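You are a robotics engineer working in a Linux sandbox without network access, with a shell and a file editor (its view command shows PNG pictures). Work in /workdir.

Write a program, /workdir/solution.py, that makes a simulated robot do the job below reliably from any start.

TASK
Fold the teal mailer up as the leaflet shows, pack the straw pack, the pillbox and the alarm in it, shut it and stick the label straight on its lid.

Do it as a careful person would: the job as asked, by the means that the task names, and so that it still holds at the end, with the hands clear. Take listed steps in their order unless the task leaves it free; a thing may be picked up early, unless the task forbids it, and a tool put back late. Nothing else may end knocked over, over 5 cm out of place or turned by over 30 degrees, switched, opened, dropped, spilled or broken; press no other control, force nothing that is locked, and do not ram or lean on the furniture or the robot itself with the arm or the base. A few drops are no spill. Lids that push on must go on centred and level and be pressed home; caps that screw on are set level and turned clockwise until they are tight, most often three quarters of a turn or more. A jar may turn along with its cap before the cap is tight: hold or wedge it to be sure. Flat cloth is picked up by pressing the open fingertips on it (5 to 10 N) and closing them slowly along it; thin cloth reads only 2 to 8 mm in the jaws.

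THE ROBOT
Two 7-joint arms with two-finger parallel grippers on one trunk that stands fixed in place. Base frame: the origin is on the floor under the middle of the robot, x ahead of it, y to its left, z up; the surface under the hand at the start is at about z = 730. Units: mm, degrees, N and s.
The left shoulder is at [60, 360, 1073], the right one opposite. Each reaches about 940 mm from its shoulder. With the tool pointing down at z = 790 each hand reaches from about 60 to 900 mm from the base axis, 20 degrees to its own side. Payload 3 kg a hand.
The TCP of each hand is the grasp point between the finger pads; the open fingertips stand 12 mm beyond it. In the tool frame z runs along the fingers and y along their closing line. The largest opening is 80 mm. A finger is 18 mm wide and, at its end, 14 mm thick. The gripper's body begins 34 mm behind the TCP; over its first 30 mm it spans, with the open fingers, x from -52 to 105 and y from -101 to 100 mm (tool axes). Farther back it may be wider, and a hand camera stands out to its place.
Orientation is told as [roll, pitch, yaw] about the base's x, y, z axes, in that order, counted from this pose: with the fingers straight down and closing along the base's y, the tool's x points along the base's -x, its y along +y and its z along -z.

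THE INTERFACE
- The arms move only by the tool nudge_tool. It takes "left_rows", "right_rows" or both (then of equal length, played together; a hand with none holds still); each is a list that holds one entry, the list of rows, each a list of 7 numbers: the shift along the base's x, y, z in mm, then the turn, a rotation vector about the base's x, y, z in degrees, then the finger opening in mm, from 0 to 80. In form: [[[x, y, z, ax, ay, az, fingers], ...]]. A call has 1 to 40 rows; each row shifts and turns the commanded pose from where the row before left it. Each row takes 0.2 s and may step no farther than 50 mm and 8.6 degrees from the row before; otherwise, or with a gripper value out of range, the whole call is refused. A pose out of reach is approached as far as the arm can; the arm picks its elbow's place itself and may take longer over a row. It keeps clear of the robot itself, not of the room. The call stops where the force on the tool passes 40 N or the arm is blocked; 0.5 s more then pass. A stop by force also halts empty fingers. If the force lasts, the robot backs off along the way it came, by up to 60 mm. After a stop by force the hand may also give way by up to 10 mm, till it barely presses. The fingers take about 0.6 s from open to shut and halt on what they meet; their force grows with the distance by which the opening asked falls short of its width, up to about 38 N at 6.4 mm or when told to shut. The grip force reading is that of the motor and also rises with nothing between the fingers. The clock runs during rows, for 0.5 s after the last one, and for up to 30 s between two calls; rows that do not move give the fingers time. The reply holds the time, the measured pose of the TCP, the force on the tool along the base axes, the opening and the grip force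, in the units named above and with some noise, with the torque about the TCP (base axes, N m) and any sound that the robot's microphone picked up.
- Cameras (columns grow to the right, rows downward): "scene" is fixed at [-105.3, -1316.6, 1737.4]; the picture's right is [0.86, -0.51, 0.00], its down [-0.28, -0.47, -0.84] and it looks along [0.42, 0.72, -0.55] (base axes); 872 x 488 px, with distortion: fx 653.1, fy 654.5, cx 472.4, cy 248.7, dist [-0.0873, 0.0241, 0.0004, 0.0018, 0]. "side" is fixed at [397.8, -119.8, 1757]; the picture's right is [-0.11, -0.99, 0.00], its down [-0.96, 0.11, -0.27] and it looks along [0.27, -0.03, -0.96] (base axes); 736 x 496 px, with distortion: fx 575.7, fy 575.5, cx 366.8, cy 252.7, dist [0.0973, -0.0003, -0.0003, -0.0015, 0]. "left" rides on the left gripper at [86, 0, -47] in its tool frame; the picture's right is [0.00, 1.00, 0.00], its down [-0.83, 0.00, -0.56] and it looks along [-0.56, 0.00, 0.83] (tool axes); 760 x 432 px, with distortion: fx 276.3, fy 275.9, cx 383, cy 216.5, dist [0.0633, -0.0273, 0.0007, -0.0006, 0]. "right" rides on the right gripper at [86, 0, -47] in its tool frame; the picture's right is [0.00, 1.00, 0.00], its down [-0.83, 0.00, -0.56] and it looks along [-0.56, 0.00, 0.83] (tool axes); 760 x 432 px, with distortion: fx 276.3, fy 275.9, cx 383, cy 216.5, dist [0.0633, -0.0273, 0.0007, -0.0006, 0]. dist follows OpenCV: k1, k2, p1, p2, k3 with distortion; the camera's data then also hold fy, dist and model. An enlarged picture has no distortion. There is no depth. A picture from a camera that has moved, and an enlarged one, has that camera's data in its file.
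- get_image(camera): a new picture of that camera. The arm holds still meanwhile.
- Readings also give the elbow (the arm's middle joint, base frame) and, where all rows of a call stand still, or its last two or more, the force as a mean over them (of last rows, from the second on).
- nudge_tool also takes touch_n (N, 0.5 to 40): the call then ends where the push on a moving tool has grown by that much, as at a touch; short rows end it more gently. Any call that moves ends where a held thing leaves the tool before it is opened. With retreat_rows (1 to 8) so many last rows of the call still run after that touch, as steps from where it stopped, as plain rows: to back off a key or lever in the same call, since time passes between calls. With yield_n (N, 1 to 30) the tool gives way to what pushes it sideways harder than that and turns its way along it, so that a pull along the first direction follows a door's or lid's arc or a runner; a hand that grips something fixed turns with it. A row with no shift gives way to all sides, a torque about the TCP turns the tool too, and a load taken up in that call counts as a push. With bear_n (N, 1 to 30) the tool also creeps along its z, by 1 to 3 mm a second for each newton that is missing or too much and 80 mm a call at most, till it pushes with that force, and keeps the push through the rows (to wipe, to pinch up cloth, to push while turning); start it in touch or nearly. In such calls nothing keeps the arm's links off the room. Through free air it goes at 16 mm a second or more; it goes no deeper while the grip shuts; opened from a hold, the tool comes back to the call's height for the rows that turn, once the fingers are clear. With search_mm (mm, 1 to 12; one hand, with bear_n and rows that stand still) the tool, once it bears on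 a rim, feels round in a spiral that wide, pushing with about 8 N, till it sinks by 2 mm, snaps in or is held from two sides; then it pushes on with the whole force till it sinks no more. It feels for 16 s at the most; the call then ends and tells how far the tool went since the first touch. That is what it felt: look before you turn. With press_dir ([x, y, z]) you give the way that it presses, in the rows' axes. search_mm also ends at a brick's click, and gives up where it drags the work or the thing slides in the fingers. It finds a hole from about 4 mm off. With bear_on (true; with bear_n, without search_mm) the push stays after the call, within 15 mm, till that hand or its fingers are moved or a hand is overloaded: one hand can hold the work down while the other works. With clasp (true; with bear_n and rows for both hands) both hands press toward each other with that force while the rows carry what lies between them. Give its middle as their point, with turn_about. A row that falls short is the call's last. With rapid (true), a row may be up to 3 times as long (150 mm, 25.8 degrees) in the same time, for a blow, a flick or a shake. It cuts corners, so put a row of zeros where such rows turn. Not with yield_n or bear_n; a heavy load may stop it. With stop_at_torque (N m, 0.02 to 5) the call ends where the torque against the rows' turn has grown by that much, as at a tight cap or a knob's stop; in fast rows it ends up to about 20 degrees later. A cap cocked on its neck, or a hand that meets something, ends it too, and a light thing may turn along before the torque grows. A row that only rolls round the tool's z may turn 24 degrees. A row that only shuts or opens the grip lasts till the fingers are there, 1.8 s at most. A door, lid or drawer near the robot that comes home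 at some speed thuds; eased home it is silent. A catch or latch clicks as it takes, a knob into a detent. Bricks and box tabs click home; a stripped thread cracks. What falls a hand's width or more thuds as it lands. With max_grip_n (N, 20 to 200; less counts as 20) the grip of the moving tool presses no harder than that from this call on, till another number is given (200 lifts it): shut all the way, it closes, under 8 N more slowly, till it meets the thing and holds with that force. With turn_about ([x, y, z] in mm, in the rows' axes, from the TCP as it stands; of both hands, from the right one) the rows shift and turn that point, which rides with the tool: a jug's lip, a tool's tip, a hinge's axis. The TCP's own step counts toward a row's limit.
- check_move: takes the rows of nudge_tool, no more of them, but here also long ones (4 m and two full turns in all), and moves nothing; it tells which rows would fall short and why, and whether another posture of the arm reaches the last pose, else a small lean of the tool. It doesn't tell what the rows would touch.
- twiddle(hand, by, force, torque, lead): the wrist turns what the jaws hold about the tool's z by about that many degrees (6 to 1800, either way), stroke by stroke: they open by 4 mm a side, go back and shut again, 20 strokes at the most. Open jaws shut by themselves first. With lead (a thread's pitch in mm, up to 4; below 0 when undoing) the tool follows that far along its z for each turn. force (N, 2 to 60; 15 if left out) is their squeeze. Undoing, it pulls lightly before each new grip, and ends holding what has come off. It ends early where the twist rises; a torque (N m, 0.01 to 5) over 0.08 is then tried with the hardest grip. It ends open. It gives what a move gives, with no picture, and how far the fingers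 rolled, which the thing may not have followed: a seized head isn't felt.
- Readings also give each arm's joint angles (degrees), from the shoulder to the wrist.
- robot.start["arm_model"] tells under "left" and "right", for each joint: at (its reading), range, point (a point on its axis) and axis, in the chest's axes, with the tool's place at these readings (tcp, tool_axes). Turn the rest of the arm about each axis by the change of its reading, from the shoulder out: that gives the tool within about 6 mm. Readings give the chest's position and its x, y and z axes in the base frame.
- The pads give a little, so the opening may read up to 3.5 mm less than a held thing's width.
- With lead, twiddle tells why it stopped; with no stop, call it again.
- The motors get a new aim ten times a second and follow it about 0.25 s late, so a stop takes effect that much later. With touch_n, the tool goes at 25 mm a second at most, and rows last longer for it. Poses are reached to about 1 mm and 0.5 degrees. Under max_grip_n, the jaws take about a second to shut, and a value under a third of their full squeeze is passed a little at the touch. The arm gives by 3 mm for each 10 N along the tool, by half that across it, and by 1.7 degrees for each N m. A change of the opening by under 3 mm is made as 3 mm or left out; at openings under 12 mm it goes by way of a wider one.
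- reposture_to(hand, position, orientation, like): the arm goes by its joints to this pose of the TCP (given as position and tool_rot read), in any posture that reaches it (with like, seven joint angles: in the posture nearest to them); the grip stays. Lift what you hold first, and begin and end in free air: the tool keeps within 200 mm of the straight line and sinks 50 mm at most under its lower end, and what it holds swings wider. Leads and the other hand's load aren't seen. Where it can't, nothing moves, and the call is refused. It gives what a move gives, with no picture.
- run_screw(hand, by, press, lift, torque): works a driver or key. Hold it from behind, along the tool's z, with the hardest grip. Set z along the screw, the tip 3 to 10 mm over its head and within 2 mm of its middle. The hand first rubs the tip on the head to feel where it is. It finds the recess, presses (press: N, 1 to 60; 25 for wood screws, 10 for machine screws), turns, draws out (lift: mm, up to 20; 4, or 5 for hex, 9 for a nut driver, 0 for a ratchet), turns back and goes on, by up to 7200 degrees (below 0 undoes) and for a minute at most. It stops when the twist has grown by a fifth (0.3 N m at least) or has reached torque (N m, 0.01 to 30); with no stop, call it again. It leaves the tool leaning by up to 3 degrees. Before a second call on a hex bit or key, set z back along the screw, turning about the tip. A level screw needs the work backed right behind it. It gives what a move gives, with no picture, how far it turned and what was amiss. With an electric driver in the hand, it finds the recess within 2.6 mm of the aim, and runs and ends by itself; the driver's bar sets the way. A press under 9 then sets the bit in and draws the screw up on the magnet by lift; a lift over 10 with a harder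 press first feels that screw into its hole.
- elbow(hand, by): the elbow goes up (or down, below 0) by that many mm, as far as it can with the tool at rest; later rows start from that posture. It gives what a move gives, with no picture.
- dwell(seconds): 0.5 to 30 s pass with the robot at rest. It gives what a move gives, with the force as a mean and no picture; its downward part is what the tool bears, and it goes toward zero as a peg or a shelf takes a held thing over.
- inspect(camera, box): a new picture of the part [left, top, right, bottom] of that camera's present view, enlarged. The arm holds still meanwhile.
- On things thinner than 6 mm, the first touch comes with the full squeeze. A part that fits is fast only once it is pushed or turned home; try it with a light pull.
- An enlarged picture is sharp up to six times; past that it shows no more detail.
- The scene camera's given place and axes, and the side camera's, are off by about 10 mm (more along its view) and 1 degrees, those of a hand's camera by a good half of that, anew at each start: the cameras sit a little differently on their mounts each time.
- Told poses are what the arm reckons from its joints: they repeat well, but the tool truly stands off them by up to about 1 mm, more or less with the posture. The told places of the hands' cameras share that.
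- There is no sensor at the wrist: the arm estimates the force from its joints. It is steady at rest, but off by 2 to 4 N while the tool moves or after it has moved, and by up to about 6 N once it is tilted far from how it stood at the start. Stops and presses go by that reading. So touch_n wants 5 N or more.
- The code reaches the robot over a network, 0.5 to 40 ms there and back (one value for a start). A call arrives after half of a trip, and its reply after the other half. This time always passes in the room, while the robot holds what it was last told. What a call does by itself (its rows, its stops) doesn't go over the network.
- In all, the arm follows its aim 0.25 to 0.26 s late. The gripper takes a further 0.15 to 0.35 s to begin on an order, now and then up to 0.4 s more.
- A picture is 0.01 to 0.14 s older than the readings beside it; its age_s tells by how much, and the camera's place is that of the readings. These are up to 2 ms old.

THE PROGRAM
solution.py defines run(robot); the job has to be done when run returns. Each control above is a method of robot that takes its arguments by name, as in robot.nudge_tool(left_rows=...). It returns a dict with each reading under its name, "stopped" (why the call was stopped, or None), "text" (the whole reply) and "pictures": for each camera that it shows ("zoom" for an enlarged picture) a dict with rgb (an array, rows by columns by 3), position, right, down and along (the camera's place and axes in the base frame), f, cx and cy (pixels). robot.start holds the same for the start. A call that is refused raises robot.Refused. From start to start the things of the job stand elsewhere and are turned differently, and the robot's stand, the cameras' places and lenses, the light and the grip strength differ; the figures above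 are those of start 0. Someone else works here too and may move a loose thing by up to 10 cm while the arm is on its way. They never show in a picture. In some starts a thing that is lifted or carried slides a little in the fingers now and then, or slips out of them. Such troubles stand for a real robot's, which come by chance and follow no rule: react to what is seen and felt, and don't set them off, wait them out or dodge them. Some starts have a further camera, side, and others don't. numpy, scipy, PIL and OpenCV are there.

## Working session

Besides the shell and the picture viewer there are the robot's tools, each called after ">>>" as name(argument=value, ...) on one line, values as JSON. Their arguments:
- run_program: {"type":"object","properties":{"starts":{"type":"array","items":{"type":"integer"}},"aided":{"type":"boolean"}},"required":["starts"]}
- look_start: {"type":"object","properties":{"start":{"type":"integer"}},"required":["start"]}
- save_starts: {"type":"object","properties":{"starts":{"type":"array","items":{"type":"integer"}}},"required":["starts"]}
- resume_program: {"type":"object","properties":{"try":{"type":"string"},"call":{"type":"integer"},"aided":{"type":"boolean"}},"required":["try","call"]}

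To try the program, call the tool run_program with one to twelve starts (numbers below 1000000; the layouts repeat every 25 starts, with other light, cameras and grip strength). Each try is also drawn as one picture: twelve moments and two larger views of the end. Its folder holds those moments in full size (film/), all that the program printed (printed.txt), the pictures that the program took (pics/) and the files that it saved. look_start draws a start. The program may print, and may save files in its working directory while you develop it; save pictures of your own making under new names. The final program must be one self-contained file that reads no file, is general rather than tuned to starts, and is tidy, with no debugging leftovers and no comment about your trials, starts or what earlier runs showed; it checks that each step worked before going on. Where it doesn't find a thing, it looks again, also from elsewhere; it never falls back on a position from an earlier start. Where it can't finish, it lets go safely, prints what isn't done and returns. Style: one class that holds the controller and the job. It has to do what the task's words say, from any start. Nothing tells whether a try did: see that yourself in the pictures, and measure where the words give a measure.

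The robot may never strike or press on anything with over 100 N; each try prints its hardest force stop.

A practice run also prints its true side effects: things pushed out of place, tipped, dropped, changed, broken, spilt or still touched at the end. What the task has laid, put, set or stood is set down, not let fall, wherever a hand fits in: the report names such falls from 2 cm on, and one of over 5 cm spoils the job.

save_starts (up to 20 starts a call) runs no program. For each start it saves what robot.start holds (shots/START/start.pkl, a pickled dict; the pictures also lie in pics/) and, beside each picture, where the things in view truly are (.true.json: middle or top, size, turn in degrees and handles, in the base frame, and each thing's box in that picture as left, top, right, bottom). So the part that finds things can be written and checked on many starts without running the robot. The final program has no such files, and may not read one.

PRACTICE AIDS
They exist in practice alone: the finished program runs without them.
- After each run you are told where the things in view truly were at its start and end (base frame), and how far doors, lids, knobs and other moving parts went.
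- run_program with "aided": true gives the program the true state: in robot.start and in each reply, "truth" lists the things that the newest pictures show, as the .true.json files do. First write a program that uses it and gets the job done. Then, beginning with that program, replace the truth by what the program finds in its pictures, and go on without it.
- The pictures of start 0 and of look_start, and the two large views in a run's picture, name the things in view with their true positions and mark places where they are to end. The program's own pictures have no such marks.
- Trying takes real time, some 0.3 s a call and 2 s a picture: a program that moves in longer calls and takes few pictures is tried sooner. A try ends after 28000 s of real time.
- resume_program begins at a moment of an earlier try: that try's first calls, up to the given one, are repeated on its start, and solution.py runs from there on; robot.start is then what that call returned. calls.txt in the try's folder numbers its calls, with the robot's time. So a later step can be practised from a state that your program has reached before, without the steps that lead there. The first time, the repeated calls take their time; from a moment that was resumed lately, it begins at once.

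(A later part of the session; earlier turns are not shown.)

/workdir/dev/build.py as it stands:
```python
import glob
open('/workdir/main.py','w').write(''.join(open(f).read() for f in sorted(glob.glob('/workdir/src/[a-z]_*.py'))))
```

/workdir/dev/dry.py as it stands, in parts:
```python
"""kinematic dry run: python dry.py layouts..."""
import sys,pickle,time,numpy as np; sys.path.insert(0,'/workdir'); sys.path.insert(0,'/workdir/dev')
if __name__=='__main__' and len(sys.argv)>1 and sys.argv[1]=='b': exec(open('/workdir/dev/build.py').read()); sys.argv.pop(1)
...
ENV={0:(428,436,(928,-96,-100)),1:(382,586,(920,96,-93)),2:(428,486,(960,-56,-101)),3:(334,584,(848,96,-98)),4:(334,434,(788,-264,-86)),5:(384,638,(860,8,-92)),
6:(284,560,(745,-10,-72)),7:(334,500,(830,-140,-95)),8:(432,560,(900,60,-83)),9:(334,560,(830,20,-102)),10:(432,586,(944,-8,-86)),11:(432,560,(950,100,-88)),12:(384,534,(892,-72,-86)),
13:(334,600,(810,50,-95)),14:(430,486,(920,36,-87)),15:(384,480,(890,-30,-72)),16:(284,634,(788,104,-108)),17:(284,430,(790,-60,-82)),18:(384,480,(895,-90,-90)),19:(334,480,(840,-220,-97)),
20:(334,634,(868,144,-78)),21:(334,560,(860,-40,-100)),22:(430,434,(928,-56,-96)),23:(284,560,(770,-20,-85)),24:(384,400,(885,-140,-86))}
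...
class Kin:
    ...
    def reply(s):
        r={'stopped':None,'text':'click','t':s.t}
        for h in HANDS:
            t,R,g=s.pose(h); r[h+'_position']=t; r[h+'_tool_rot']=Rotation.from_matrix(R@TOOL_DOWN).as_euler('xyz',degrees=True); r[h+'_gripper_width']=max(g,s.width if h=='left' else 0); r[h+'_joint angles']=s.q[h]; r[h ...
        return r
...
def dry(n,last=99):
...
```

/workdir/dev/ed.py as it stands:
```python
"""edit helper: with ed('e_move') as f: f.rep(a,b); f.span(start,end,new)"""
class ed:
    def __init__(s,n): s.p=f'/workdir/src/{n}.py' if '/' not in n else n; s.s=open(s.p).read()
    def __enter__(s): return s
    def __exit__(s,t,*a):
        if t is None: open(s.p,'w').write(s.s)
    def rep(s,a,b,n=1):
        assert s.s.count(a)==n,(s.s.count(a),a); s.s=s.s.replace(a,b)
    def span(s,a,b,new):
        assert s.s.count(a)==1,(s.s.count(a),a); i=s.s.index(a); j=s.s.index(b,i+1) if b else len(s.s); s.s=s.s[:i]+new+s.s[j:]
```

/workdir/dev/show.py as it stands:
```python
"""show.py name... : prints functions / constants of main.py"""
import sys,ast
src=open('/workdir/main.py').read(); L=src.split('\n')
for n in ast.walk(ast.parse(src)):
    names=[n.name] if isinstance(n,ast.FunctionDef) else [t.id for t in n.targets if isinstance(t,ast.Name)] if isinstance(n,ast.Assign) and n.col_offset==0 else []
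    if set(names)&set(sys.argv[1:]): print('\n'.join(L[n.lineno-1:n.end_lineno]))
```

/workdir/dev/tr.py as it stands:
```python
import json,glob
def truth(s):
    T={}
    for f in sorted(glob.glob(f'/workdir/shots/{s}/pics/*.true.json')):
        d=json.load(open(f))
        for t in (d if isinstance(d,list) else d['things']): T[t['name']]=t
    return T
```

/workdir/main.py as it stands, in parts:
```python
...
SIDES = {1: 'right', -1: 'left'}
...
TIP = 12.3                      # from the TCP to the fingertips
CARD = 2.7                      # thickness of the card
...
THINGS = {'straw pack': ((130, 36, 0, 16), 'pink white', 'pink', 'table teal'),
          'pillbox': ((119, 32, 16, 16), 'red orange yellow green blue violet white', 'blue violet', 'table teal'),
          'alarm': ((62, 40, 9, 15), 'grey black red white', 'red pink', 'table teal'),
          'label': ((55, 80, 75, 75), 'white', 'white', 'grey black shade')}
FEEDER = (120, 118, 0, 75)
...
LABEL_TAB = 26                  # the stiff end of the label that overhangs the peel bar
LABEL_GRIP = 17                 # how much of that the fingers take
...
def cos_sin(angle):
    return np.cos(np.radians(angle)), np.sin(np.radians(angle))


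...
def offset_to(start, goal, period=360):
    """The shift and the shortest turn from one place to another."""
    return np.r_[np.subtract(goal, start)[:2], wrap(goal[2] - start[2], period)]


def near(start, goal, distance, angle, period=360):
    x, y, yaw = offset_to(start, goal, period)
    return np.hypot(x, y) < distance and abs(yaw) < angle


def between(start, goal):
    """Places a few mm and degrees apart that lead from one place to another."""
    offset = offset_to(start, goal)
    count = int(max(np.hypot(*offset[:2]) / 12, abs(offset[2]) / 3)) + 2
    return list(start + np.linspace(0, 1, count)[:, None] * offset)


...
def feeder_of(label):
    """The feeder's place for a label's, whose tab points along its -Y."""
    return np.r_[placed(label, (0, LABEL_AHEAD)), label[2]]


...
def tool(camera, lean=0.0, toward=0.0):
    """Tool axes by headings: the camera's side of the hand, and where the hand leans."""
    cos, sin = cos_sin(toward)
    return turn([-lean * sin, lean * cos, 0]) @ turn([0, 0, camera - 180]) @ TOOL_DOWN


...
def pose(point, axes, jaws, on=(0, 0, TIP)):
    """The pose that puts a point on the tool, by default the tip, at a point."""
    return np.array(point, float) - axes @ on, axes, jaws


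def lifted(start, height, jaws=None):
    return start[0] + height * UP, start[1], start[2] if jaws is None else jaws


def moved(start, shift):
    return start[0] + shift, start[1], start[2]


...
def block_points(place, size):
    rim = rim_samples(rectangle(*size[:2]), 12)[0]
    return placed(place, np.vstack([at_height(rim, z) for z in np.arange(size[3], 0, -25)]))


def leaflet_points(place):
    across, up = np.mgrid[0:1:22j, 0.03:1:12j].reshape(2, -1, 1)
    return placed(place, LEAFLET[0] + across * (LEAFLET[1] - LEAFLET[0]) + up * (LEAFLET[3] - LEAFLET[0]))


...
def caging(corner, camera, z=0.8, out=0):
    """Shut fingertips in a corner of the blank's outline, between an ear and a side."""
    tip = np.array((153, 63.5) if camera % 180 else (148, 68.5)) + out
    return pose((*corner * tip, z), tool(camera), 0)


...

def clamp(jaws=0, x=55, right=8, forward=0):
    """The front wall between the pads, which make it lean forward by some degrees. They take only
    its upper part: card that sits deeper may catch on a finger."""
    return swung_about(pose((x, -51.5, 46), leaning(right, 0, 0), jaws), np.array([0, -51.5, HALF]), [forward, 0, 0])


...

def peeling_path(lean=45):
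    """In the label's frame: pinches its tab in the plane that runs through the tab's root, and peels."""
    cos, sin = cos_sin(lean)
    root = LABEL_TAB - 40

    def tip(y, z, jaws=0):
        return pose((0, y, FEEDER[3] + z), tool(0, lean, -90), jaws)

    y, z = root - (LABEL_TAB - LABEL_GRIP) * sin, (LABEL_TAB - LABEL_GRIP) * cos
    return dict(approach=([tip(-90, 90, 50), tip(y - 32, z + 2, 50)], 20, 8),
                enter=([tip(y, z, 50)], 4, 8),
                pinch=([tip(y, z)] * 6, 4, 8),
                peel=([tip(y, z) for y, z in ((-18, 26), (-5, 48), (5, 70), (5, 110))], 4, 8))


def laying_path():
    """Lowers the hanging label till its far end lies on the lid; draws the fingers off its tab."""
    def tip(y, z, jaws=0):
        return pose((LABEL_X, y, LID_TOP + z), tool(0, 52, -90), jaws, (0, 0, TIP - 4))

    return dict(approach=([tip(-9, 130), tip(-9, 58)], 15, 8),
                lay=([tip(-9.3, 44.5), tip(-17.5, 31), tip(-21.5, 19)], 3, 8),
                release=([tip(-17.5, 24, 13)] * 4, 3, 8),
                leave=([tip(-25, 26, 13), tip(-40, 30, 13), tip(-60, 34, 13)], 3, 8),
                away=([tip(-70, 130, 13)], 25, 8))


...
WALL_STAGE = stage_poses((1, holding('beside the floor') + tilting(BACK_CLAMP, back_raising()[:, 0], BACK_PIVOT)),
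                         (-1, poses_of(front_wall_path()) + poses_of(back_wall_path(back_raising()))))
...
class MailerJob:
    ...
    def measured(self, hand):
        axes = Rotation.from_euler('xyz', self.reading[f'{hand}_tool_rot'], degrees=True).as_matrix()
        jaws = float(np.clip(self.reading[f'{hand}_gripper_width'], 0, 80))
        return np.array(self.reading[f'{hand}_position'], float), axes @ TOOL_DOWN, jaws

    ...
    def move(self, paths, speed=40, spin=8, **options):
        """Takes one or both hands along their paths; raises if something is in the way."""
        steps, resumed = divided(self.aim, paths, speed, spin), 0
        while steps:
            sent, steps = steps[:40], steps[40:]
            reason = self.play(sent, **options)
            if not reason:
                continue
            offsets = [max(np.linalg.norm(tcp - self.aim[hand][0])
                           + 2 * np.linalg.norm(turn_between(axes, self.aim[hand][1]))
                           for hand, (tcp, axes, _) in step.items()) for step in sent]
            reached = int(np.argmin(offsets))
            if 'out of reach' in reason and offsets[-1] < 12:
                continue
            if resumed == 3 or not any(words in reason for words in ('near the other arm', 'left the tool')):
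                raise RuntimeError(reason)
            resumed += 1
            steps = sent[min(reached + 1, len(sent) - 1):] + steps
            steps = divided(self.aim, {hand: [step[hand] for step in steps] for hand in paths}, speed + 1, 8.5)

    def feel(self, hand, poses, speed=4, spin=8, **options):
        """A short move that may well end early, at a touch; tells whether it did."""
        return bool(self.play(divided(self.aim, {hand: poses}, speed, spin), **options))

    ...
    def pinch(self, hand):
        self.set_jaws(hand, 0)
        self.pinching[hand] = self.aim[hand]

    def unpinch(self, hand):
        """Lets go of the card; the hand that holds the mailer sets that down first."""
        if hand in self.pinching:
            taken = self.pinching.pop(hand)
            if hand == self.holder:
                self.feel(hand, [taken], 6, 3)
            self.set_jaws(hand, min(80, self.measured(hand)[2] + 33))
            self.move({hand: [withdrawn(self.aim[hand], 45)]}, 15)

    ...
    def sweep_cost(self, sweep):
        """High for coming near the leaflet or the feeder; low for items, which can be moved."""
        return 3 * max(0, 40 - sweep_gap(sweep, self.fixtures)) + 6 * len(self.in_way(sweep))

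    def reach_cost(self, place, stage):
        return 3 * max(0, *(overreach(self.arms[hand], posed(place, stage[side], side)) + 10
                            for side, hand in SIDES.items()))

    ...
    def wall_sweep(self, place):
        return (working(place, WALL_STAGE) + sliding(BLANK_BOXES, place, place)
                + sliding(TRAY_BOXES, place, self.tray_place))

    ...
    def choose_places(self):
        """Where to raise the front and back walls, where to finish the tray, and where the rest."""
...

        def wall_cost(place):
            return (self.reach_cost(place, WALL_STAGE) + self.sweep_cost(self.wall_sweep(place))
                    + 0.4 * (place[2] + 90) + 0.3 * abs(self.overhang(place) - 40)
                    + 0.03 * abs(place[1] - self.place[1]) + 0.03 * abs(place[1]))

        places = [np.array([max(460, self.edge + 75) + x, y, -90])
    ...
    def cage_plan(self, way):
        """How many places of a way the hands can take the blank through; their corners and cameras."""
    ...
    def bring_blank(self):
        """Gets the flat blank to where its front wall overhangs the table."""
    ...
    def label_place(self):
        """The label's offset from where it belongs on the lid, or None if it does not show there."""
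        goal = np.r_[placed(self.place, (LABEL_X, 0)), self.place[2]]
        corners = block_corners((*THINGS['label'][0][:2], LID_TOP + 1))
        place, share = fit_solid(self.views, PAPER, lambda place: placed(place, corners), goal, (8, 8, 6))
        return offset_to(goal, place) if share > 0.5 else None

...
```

```bash
cd /workdir/dev; export OMP_NUM_THREADS=1 OPENBLAS_NUM_THREADS=1; python show.py pose divided; python - <<'E'
import sys; sys.path.insert(0,'/workdir')
from main import *
print(tool(0,45,-90).round(2))
from ed import *
with ed('c_paths') as f:
    f.span("def peeling_path(lean=45):","def laying_path",'''def peeling_path(lean=45):
    """In the label's frame: the lower pad carries the end of the tab up along its arc while the jaws
    close on it; then the label is peeled off."""
    axes, root = tool(0, lean, -90), np.array([0, LABEL_TAB - 40, FEEDER[3] + 1])

    def under(angle, jaws):
        end = root + LABEL_TAB * np.array([0, -1, 1]) * (0, *cos_sin(angle))
        return pose(end, axes, jaws, (0, -np.sign(axes[2, 1]) * jaws / 2, TIP - LABEL_GRIP))

    entry = lifted(under(0, 42), -6)
    return dict(approach=([moved(entry, (0, -25, 90)), moved(entry, (0, -25, 0))], 15, 8),
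                enter=([entry], 4, 8),
                pinch=([under(0, 42), under(15, 30), under(30, 13)] + [under(lean, 0)] * 6, 2, 8),
                peel=([pose((0, y, FEEDER[3] + z), axes, 0)
                       for y, z in ((-18, 26), (-5, 48), (5, 70), (5, 110))], 4, 8))


''')
    f.rep('''def clamp(jaws=0, x=55, right=8, forward=0):''','''def clamp(jaws=0, x=55, right=8, forward=0, z=46):''')
    f.rep("pose((x, -51.5, 46),","pose((x, -51.5, z),")
with ed('h_job') as f:
    f.rep("return offset_to(goal, place) if share > 0.5 else None","return offset_to(goal, place) if share > 0.5 and near(goal, place, 25, 30) else None")
with ed('e_move') as f:
    f.rep("""            if resumed == 3 or not any(words in reason for words in ('near the other arm', 'left the tool')):
""","""            harmless = any(words in reason for words in ('near the other arm', 'left the tool'))
            if resumed == 3 or not harmless or any(map(self.lost_card, self.pinching)):
""")
    f.rep('''        self.pinching[hand] = self.aim[hand]

''','''        self.pinching[hand] = self.aim[hand]
        if self.lost_card(hand):
            raise RuntimeError('the card is not in the fingers')

    def lost_card(self, hand):
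        return self.aim[hand][2] == 0 and self.measured(hand)[2] < CARD / 2

''')
    f.rep("""            if hand == self.holder:
                self.feel(hand, [taken], 6, 3)""","""            if hand == self.holder and not self.lost_card(hand):
                self.feel(hand, [taken], 6, 3)""")
with ed('g_plan') as f:
    f.rep("""        def wall_cost(place):
            return (self.reach_cost(place, WALL_STAGE) + self.sweep_cost(self.wall_sweep(place))
""","""        def wall_cost(place):
            cages = [{side: [caging(np.array([1, side * end]), 0, out=5)] for side in SIDES} for end in (1, -1)]
            return (self.reach_cost(place, WALL_STAGE) + self.sweep_cost(self.wall_sweep(place))
                    + min(self.reach_cost(place, cage) for cage in cages)
""")
with ed('/workdir/dev/dry.py') as f:
    f.rep("max(g,s.width if h=='left' else 0)","max(g,2.7)")
E
python build.py; python - <<'E'
import sys; sys.path.insert(0,'/workdir')
from main import *
np.set_printoptions(precision=1,suppress=True)
for k,(P,*_) in peeling_path().items():
    for t,a,j in P[:4]: print(k,(t+TIP*a[:,2]-[0,0,75])[1:],j)
E
cat > mc_blank.py <<'E'
"""Monte Carlo of bring_blank: python mc_blank.py layouts"""
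from dry import *
class Fast(Dry):
    def look(s,e=()): pass
    def clear_way(s,sweep): pass
    def push_blank(s,goal):
        way=between(s.place,goal); count,_=s.cage_plan(way); s.pushes+=1
        if count<2: raise RuntimeError('no cage')
        d=way[count-1][:2]-s.place[:2]; s.place=way[count-1]+np.r_[-4*d/max(5,np.hypot(*d)),0]+s.rng.normal(0,[2,2,1.3])
for n in map(int,sys.argv[1:]):
    out=[]
    for k in range(3):
        K=Kin(n); j=Fast(K); j.n=n; K.job=j; j.notes=[]; T=truth(n); P=lambda n:np.array([*T[n]['centre'][:2],T[n]['yaw']],float); j.rng=np.random.default_rng(k)
        j.place=P('teal mailer'); j.things={m:P(m) for m in THINGS}; j.edge,j.left_edge,j.leaflet=ENV[n]; j.edge+=2*k-2; j.fixtures=np.vstack([leaflet_points(j.leaflet),block_points(feeder_of(j.things['label']),FEEDER)])
        j.choose_places(); j.pushes=0
        try: j.bring_blank()
        except RuntimeError: j.pushes=99
        out.append('%s:%d'%(j.wall_place,j.pushes))
    print(n,*out,flush=True)
E
(timeout 560 python mc_blank.py 16 6 17 23 3 4 7 9 13 19 20 21 > /tmp/d1.txt 2>&1 &) ; timeout 560 python mc_blank.py 0 1 2 5 8 10 11 12 14 15 18 22 24 > /tmp/d2.txt 2>&1; cat /tmp/d1.txt /tmp/d2.txt
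```

```text
def pose(point, axes, jaws, on=(0, 0, TIP)):
    """The pose that puts a point on the tool, by default the tip, at a point."""
    return np.array(point, float) - axes @ on, axes, jaws
def divided(starts, paths, speed, spin):
    """Cuts the paths of one or both hands into poses that lie one row apart."""
    steps, starts = [], dict(starts)
    for goals in zip(*paths.values()):
        legs = {}
        for hand, (tcp, axes, jaws) in zip(paths, goals):
            start, start_axes, _ = starts[hand]
            yaw = heading(hand, axes) - heading(hand, start_axes)
            yaw = yaw * UP * (120 < abs(yaw) < 280)
            legs[hand] = tcp - start, yaw, turn_between(turn(yaw) @ start_axes, axes), jaws
        count = max(int(max(np.linalg.norm(shift) / speed, (abs(yaw[2]) + np.linalg.norm(rest)) / spin) + 0.999)
                    for shift, yaw, rest, _ in legs.values())
        for part in np.linspace(0, 1, max(count, 1) + 1)[1:]:
            steps.append({hand: (starts[hand][0] + part * shift,
                                 turn(part * rest) @ turn(part * yaw) @ starts[hand][1], jaws)
                          for hand, (shift, yaw, rest, jaws) in legs.items()})
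        starts.update(steps[-1])
    return steps
[[ 1.    0.   -0.  ]
 [ 0.   -0.71  0.71]
 [ 0.   -0.71 -0.71]]
approach [-38.1  87.8] 42
approach [-38.1  -2.2] 42
enter [-13.1  -2.2] 42
pinch [-13.1   3.8] 42
pinch [-16.5   6.3] 30
pinch [-19.9   6.6] 13
pinch [-20.4   7.4] 0
peel [-18.  26.] 0
peel [-5. 48.] 0
peel [ 5. 70.] 0
peel [  5. 110.] 0
16 [362  20 -80]:1 [364  20 -80]:1 [366  20 -80]:1
6 [362  20 -80]:1 [364   0 -80]:1 [366   0 -80]:1
17 [362 -20 -90]:1 [364 -20 -90]:1 [366   0 -80]:2
23 [362 -20 -90]:1 [364 -20 -90]:1 [366   0 -80]:1
3 [402   0 -90]:1 [404   0 -90]:1 [406   0 -90]:1
4 [402 -40 -90]:1 [404 -40 -90]:1 [406 -40 -90]:1
7 [402 -40 -90]:1 [404 -40 -90]:1 [406 -40 -90]:1
9 [402 -20 -90]:1 [404 -20 -90]:1 [406 -20 -90]:1
13 [402   0 -90]:1 [404   0 -90]:1 [406   0 -90]:1
19 [402   0 -90]:1 [404   0 -90]:1 [406   0 -90]:1
0 [ 506 -160  -80]:2 [ 508 -160  -80]:2 [ 510 -140  -80]:2
1 [450   0 -90]:1 [452   0 -90]:1 [454   0 -90]:1
2 [ 506 -120  -80]:1 [ 508 -120  -80]:1 [ 510 -120  -80]:1
5 [452   0 -90]:1 [454   0 -90]:1 [456   0 -90]:1
8 [510 -20 -80]:1 [512 -20 -80]:1 [514 -20 -80]:1
10 [510   0 -80]:2 [512   0 -80]:2 [514   0 -80]:2
11 [510 -20 -80]:1 [512 -20 -80]:1 [514 -20 -80]:1
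12 [452 -40 -90]:2 [454 -40 -90]:2 [456 -40 -90]:2
14 [ 508 -140  -80]:1 [ 510 -140  -80]:1 [ 512 -120  -80]:1
15 [452 -40 -90]:1 [454 -40 -90]:1 [456 -40 -90]:1
```

```bash
cd /workdir; ls; cat solution.py; wc -l main.py src/*.py; ls runs | tail -20
```

```text
__pycache__
dev
main.py
pics
runs
shots
solution.py
src
src_v1
start0
import sys; sys.path.insert(0,'/workdir/dev')
from x_label import *
def run(robot): go(robot,0,1,None,X)
  2256 main.py
   386 src/a_head.py
   267 src/b_arm.py
   350 src/c_paths.py
   324 src/e_move.py
   289 src/f_see.py
   145 src/g_plan.py
   495 src/h_job.py
  4512 total
079_start14
079_start15
079_start17
079_start18
079_start2
080_start14
081_start14
082_start14
083_start14
084_start14
085_start135
085_start14
085_start16
085_start19
085_start20
085_start21
085_start22
085_start24
086_start17
086_start19
```

```bash
cd /workdir; python dev/show.py peeling_path peel_label show_label lay_label stick_label label_place divided 2>&1 | head -300
```

```text
def divided(starts, paths, speed, spin):
    """Cuts the paths of one or both hands into poses that lie one row apart."""
    steps, starts = [], dict(starts)
    for goals in zip(*paths.values()):
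        legs = {}
        for hand, (tcp, axes, jaws) in zip(paths, goals):
            start, start_axes, _ = starts[hand]
            yaw = heading(hand, axes) - heading(hand, start_axes)
            yaw = yaw * UP * (120 < abs(yaw) < 280)
            legs[hand] = tcp - start, yaw, turn_between(turn(yaw) @ start_axes, axes), jaws
        count = max(int(max(np.linalg.norm(shift) / speed, (abs(yaw[2]) + np.linalg.norm(rest)) / spin) + 0.999)
                    for shift, yaw, rest, _ in legs.values())
        for part in np.linspace(0, 1, max(count, 1) + 1)[1:]:
            steps.append({hand: (starts[hand][0] + part * shift,
                                 turn(part * rest) @ turn(part * yaw) @ starts[hand][1], jaws)
                          for hand, (shift, yaw, rest, jaws) in legs.items()})
        starts.update(steps[-1])
    return steps
def peeling_path(lean=45):
    """In the label's frame: the lower pad carries the end of the tab up along its arc while the jaws
    close on it; then the label is peeled off."""
    axes, root = tool(0, lean, -90), np.array([0, LABEL_TAB - 40, FEEDER[3] + 1])

    def under(angle, jaws):
        end = root + LABEL_TAB * np.array([0, -1, 1]) * (0, *cos_sin(angle))
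        return pose(end, axes, jaws, (0, -np.sign(axes[2, 1]) * jaws / 2, TIP - LABEL_GRIP))

    entry = lifted(under(0, 42), -6)
    return dict(approach=([moved(entry, (0, -25, 90)), moved(entry, (0, -25, 0))], 15, 8),
                enter=([entry], 4, 8),
                pinch=([under(0, 42), under(15, 30), under(30, 13)] + [under(lean, 0)] * 6, 2, 8),
                peel=([pose((0, y, FEEDER[3] + z), axes, 0)
                       for y, z in ((-18, 26), (-5, 48), (5, 70), (5, 110))], 4, 8))
    def peel_label(self):
        """Takes the label off the feeder by its tab."""
        path, laying = peeling_path(), posed(self.place, poses_of(laying_path()))
        for _ in range(4):
            self.travel('right', posed(self.things['label'], [pose((0, -40, 190), tool(0), 0)])[0])
            seen = self.find_thing('label', [self.picture('right')])
            if seen is None:
                self.locate('label')
                continue
            steady = near(self.things['label'], seen, 10, 6)
            self.things['label'] = seen
            if steady:
                self.jump('right', posed(seen, poses_of(path)) + laying)
                for poses, speed, spin in path.values():
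                    self.move({'right': posed(seen, poses)}, speed, spin)
                self.carrier = 'right'
                return
        raise RuntimeError('the label could not be made out')
    def show_label(self):
        """Carries the label over the lid, before the other hand's camera; gives how it lies in the jaws."""
        laying, watch = posed(self.place, poses_of(laying_path())), posed(self.place, [LABEL_WATCH, LABEL_PIN])
        watch.insert(0, lifted(watch[0], 80))
        self.arrange({'right': laying, 'left': watch + watch[-1:] * (len(laying) - 3)})
        self.move({'right': laying[:2], 'left': watch[:2]}, 20)
        slide = self.find_held(PAPER, [self.picture('left')], 'right', LABEL_HELD)
        if slide is None and self.measured('right')[2] < 0.15:
            self.carrier = None
            raise RuntimeError('the label is not in the fingers')
        return (0, 0, 0) if slide is None else slide
    def lay_label(self):
        if self.carrier != 'right':
            self.peel_label()
        x, z, skew = self.show_label()
        path = {name: ([(tcp - axes @ turn([0, -skew, 0]) @ [x, 0, z], axes @ turn([0, -skew, 0]), jaws)
                        for tcp, axes, jaws in poses], speed, spin)
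                for name, (poses, speed, spin) in laying_path().items()}
        self.work(1, path['approach'][0][-1:], 10)
        self.strokes(1, path, 'lay')
        pin, watch = posed(self.place, [LABEL_PIN, LABEL_WATCH])
        self.move({'left': [lifted(pin, 14)]}, 25)
        self.move({'left': [lifted(pin, -1)]}, 2)
        self.bear('left', 10, keep=True)
        self.carrier = None
        self.strokes(1, path, 'release', 'leave', 'away')
        self.shift('left', 10, 3)
        self.move({'left': [watch]}, 25)
    def label_place(self):
        """The label's offset from where it belongs on the lid, or None if it does not show there."""
        goal = np.r_[placed(self.place, (LABEL_X, 0)), self.place[2]]
        corners = block_corners((*THINGS['label'][0][:2], LID_TOP + 1))
        place, share = fit_solid(self.views, PAPER, lambda place: placed(place, corners), goal, (8, 8, 6))
        return offset_to(goal, place) if share > 0.5 and near(goal, place, 25, 30) else None
    def stick_label(self):
        self.attempt(self.lay_label, SHUT, lambda: self.label_place() is not None)
```

```bash
cd /workdir; cat dev/x_label.py; cat dev/wrap.py; tail -40 runs/086_start19/log.txt | cut -c1-220
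```

```text
from wrap import *
class X(Dev):
    def status(s,*a): pass
    def run(j):
        j.survey(); j.choose_places(); j.look(); rng=np.random.default_rng(2)
        j.travel('right', posed(j.things['label'], [pose((0, -40, 190), tool(0), 0)])[0])
        seen=j.find_thing('label',[j.picture('right')]); laying=posed(j.lid_place,poses_of(laying_path()))
        path=peeling_path(); j.jump('right',posed(seen,poses_of(path))+laying); log('q',j.joints('right'))
        for n in range(16):
            lean=(45,52)[n%2]; path=peeling_path(lean); d=np.r_[0,rng.uniform(-2.5,2.5),rng.uniform(-1,1)]*(n>1)
            P=lambda k:posed(seen,[moved(p,d) for p in path[k][0]])
            try:
                j.move({'right':P('approach')[n>0:]},20); j.move({'right':P('enter')},4); F0=np.array(j.reading['right_wrist_force'])
                r=j.play(divided(j.aim,{'right':P('pinch')},4,8)); F=np.array(j.reading['right_wrist_force'])-F0
                t=j.robot.truth['label']; log(n,lean,d,'STOP' if r else '',F,j.reading['right_gripper_width'],t['centre'],t['yaw'],t['tilt'])
                j.set_jaws('right',50); j.move({'right':P('enter')+P('approach')[1:]},4)
            except RuntimeError as e: log('ERR',str(e)[:80])
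import sys,pickle,time,traceback,numpy as np
sys.path.insert(0,'/workdir')
import main; from main import *
np.set_printoptions(precision=1,suppress=True,linewidth=220)
LOG=open('log.txt','w')
def log(*a):
    print(*a,file=LOG); LOG.flush()
class Proxy:
    def __init__(s,robot): s._r=robot; s.n=0; s.truth={}; s.fresh={}; s.start=robot.start; s.Refused=robot.Refused; s.pics=0; s.note(robot.start)
    def note(s,r):
        s.fresh={t['name']:t for t in r.get('truth') or []}; s.truth.update(s.fresh)
    def __getattr__(s,name):
        f=getattr(s._r,name)
        def g(**k):
            s.n+=1; r=f(**k); s.note(r)
            if r.get('stopped'): log('      STOP call',s.n,r['stopped'][:130])
            for key in r:
                if 'out of reach' in key: log('      SHORT call',s.n,key[:5],str(r[key])[:120])
            for l in r['text'].split('\n'):
                if any(w in l for w in('click','thud','crack','sound','heard')): log('      SOUND call',s.n,l[:120])
            return r
        return g
SHORT=lambda n:''.join(w[0] for w in n.split())
class Dev(MailerJob):
    def true_place(s):
        t=s.robot.truth; m=t.get('teal mailer')
        if not m: return None
        f=s.robot.fresh
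        K={'front wall':(0,-51.5),'back wall':(0,51.5),'left outer wall':(-93.3,0),'right outer wall':(93.3,0)}
        K={k:v for k,v in K.items() if 'pivot' in f.get('teal mailer '+k,{})}
        if len(K)<2: return np.array([*m['centre'][:2],m['yaw']],float)
        a=np.array(list(K.values()),float)@[1,1j]; b=np.array([f['teal mailer '+k]['pivot'][:2] for k in K],float)@[1,1j]
        y=np.degrees(np.angle(((b-b.mean())*np.conj(a-a.mean())).sum())); y=m['yaw']+np.clip(wrap(y-m['yaw']),-.5,.5)
        o=b.mean()-a.mean()*np.exp(1j*np.radians(y)); return np.array([o.real,o.imag,y])
    def true_fold(s,fresh=True): return {n[12:]:t['now'] for n,t in (s.robot.fresh if fresh else s.robot.truth).items() if 'now' in t and n.startswith('teal mailer ')}
    def perr(s):
        p=s.true_place()
        if p is None: return ''
        e=offset_to(s.place,p); return np.r_[placed((0,0,-s.place[2]),e[:2]),e[2]]
    def look(s,expected=()):
        s.seen={}; t0=time.process_time()
        try: super().look(expected)
        finally:
            T=s.true_fold(False)
            log('   look c%d t%.0f'%(s.robot.n,s.reading['t']),s.place,'err',s.perr(),'share %.2f'%s.share,' '.join('%s%s %.0f/%s'%('*'*(n in expected),SHORT(n),s.fold[n],'%.0f'%T[n] if n in T else '?') for n in s.fold if n in s.bent or abs(T.get(n,0)-s.fold[n])>4),'cpu %.0f'%(time.process_time()-t0))
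    def picture(s,hand):
        v=super().picture(hand); rec={k:getattr(s,k) for k in('mounts','gains','place','fold','leaflet','stack','things','edge')}
        rec.update(call=s.robot.n,hand=hand,eye=v['told eye'],reading={k:x for k,x in s.reading.items() if k not in('pictures','truth','text')},truth=dict(s.robot.truth),by=[f.name for f in traceback.extract_stack()[-7:-1]])
        pickle.dump(rec,open('views.pkl','ab')); return v
    def fit_mailer(s,*a,**k):
        s.share=super().fit_mailer(*a,**k); return s.share
    def touch_table(s,*h): super().touch_table(*h); log('      felt',{k:round(s.felt[k],1) for k in h},[s.reading[k+'_wrist_force'][2] for k in h])
    def trim_heights(s): log('      z',np.array([s.measured(h)[0][2]-TABLE-TIP-s.felt[h] for h in HANDS]),s.perr()); super().trim_heights()
    def find_thing(s,name,views,about=None):
        p=super().find_thing(name,views,about); t=s.robot.truth.get(name)
        if len(views)!=2: log('      find',name,len(views),p,'err',None if p is None or not t else offset_to((*t['centre'][:2],t['yaw']),p,360 if name=='label' else 180))
        elif p is not None and t and not near((*t['centre'][:2],t['yaw']),p,20,181): log('      WRONG',name,p,t['centre'])
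        return p
    def find_ear(s,ear):
        r=super().find_ear(ear); log('      ear',ear,r,s.true_fold(False).get(ear)); return r
    def find_held(s,col,views,hand,corners):
        r=super().find_held(col,views,hand,corners); name='label' if hand=='right' else s.load[0]; t=s.robot.truth.get(name); tcp,axes,_=s.measured(hand)
        log('      held',name,r,t and ((np.array(t['centre'])-tcp)@axes,corners.mean(0),t['yaw'],t['tilt'])); return r
    def status(s,tag,hands=HANDS):
        o,M=frame(s.place); T=s.true_fold(); out=[]
        for h in hands:
            tcp,ax,g=s.measured(h); F=np.array(s.reading[h+'_wrist_force'])@M
            if h==s.holder: out.append('%s F%s'%(h[0],F.round().astype(int)))
            elif tcp[2]<TABLE+TRAVEL-20: out.append('%s%s e%s F%s g%.0f/%.0f'%(h[0],((tcp+TIP*ax[:,2]-o)@M).round().astype(int),((tcp-s.aim[h][0])@M).round().astype(int),F.round().astype(int),g,s.reading[h+'_grasp_force']))
        gap=arm_gap(*[arm_balls(s.arms[h],s.joints(h)) for h in HANDS]); room=min(joint_room(s.arms[h],s.joints(h)) for h in HANDS)
        log('     ',tag,'c%d'%s.robot.n,*out,s.perr(),' '.join('%s %.0f'%(SHORT(n),v) for n,v in T.items() if abs(v-s.fold.get(n,0))>4),'GAP %.0f'%gap if gap<30 else '','ROOM %.0f'%room if room<6 else '')
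    def strokes(s,side,path,*names):
        for n in names: super().strokes(side,path,n); s.status(n)
    def approach(s,side,path): super().approach(side,path); s.status('approach')
    def bear(s,*a,**k): super().bear(*a,**k); s.status('bear')
    def pinch(s,*a): super().pinch(*a); s.status('pinch')
    def feel(s,*a,**k): r=super().feel(*a,**k); s.status('feel'); return r
    def reposture(s,h,goal,q):
        q0=s.joints(h); ok=super().reposture(h,goal,q); ok or log('      REFUSED posture',h,q0,q); m=np.abs(s.joints(h)-q).max(); m>15 and log('      posture',h,q0.round().astype(int),'->',q.round().astype(int),'miss %.0f'%m); return ok
    def choose_places(s): super().choose_places(); log('   plan edge',s.edge,s.left_edge,'leaflet',s.leaflet,'blank',s.place,'wall',s.wall_place,'tray',s.tray_place,'lid',s.lid_place)
    def push_blank(s,goal): log('   push',s.place,'->',goal); super().push_blank(goal); s.status('pushed')
    def set_down(s,name,place,*a): log('   park',name,s.things[name],'->',place); super().set_down(name,place,*a)
    def packed(s,name):
        r=super().packed(name); t=s.robot.truth.get(name); o,M=frame(s.place); log('   packed',name,r,t and ((np.array(t['centre'])-o)@M,wrap(t['yaw']-s.place[2],180),t['tilt'])); return r
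    def label_place(s):
        r=super().label_place(); t=s.robot.truth.get('label'); o,M=frame(s.place); log('   label',r,t and ((np.array(t['centre'])-o)@M,wrap(t['yaw']-s.place[2]),t['tilt'],t['foot_top_z'])); return r
    def attempt(s,action,*a):
        def act():
            try: action()
            except RuntimeError as e:
                log('   INTERRUPTED',str(e)[:100],[f'{f.name}:{f.lineno}' for f in traceback.extract_tb(e.__traceback__)[1:] if 'main' in f.filename]); s.status('at'); raise
        super().attempt(act,*a)
    def steps(s):
        out=[]
        for i,(what,f) in list(enumerate(super().steps()))[s.first:s.last]:
            def g(i=i,what=what,f=f):
                s.save(i); log('STEP',i,what,'call',s.robot.n,'t',s.reading['t'])
                try: f()
                except BaseException as e: log('FAILED',what,repr(e)[:200]); raise
                s.save(i+1)
            out.append((what,g))
        return out
    def save(s,i):
        d={k:v for k,v in s.__dict__.items() if k not in('robot','reading','views')}; d['calls']=s.robot.n; d['truth']=s.robot.truth
        pickle.dump(d,open('state_%02d.pkl'%i,'wb'))
def go(robot,first=0,last=99,state=None,cls=None):
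    p=Proxy(robot); cls=cls or Dev
    if state:
        d=pickle.load(open('/workdir/runs/%s/state_%02d.pkl'%(state,first),'rb')); j=cls.__new__(cls); j.__dict__.update(d); j.robot=p; j.reading=robot.start; p.n=d['calls']; p.truth={**d['truth'],**p.truth}; j.views=[]; j.pinching=j.pinching or {}
    else: j=cls(p)
    j.first,j.last=first,last; t=time.time()
    if last<99: print("(partial run: steps %d..%d only)"%(first,last-1))
    j.run(); log('END call',p.n,'t',j.reading['t'],'real %.0f'%(time.time()-t)); return j
      find straw pack 8 [622.  137.5  82.5] err [ 2.  -0.5 -0.5]
      find pillbox 8 [768.  226.8  56. ] err [ 1.  -3.2 -1. ]
      find alarm 8 [470. 300.  94.] err [ 0. -3. -1.]
      find label 8 [ 548.  -456.2  -94. ] err [ 0.  -1.2  1. ]
   plan edge 336.0 484.0 leaflet [ 794. -100.  -96.] blank [ 475.3 -146.2  -87.7] wall [406. -60. -90.] tray [560  60 -90] lid [480   0 -90]
   look c16 t40 [ 474.9 -146.4  -87.7] err [-0.9  0.2  0.1] share 0.98  cpu 1
      find label 1 [ 549.  -454.8  -94. ] err [1.  0.2 1. ]
q [  52.7  -59.1  -96.   162.4 -138.3   31.3  -13.9]
0 45 [ 0. -0. -0.]  [-1.4  0.6  9. ] 0.2 [556.0, -455.0, 814.0] -94.0 0
1 52 [ 0.  0. -0.]  [3.3 0.2 3.3] 0.5 [548.0, -454.0, 821.0] -93.0 37
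2 45 [0.  0.5 0.5]  [-1.9  1.4 -0.5] 0.5 [551.0, -454.0, 816.0] -93.0 5
3 52 [ 0.  -1.6 -0.9]  [ 2.4 -0.6  9.8] 0.2 [550.0, -454.0, 821.0] -94.0 38
4 45 [ 0.  -1.1  0.3]  [4.9 0.5 8.8] 0.8 [562.0, -455.0, 813.0] -95.0 0
5 52 [ 0.   0.3 -0.7]  [ 1.2 -1.8 -1.2] 9.0 [557.0, -455.0, 821.0] -95.0 17
6 45 [ 0.  -0.3  0.3]  [3.3 0.2 2.9] 18.8 [541.0, -453.0, 814.0] -95.0 44
7 52 [ 0.  -0.4  0.3]  [ 0.6 -1.2  7.4] 10.0 [539.0, -453.0, 810.0] -95.0 37
8 45 [0.  2.3 0.4]  [ 3.5 -3.  11.6] 4.0 [540.0, -454.0, 812.0] -95.0 38
9 52 [ 0.  -0.5 -0.6]  [ 4.6 -4.2  9.8] 0.8 [540.0, -453.0, 807.0] -94.0 29
10 45 [ 0.  -0.8  0. ]  [ 6.1 -2.6 10. ] 1.2 [539.0, -453.0, 809.0] -94.0 31
11 52 [0.  2.  0.6]  [ 3.6 -2.5  8.9] 0.5 [542.0, -454.0, 808.0] -94.0 31
12 45 [ 0.  -0.9  0.8]  [ 4.4 -3.1 11.4] 1.0 [538.0, -453.0, 810.0] -94.0 35
13 52 [ 0.  -0.1  0.4]  [ 3.2 -1.8  9.8] 0.5 [539.0, -453.0, 808.0] -94.0 31
14 45 [ 0.  -2.  -0.8]  [ 2.6 -1.4  9.9] 1.2 [537.0, -453.0, 810.0] -94.0 31
15 52 [ 0.  -1.5  0.8]  [ 4.7 -2.3 10.3] 0.5 [538.0, -453.0, 808.0] -94.0 30
END call 99 t 230.5 real 249
```

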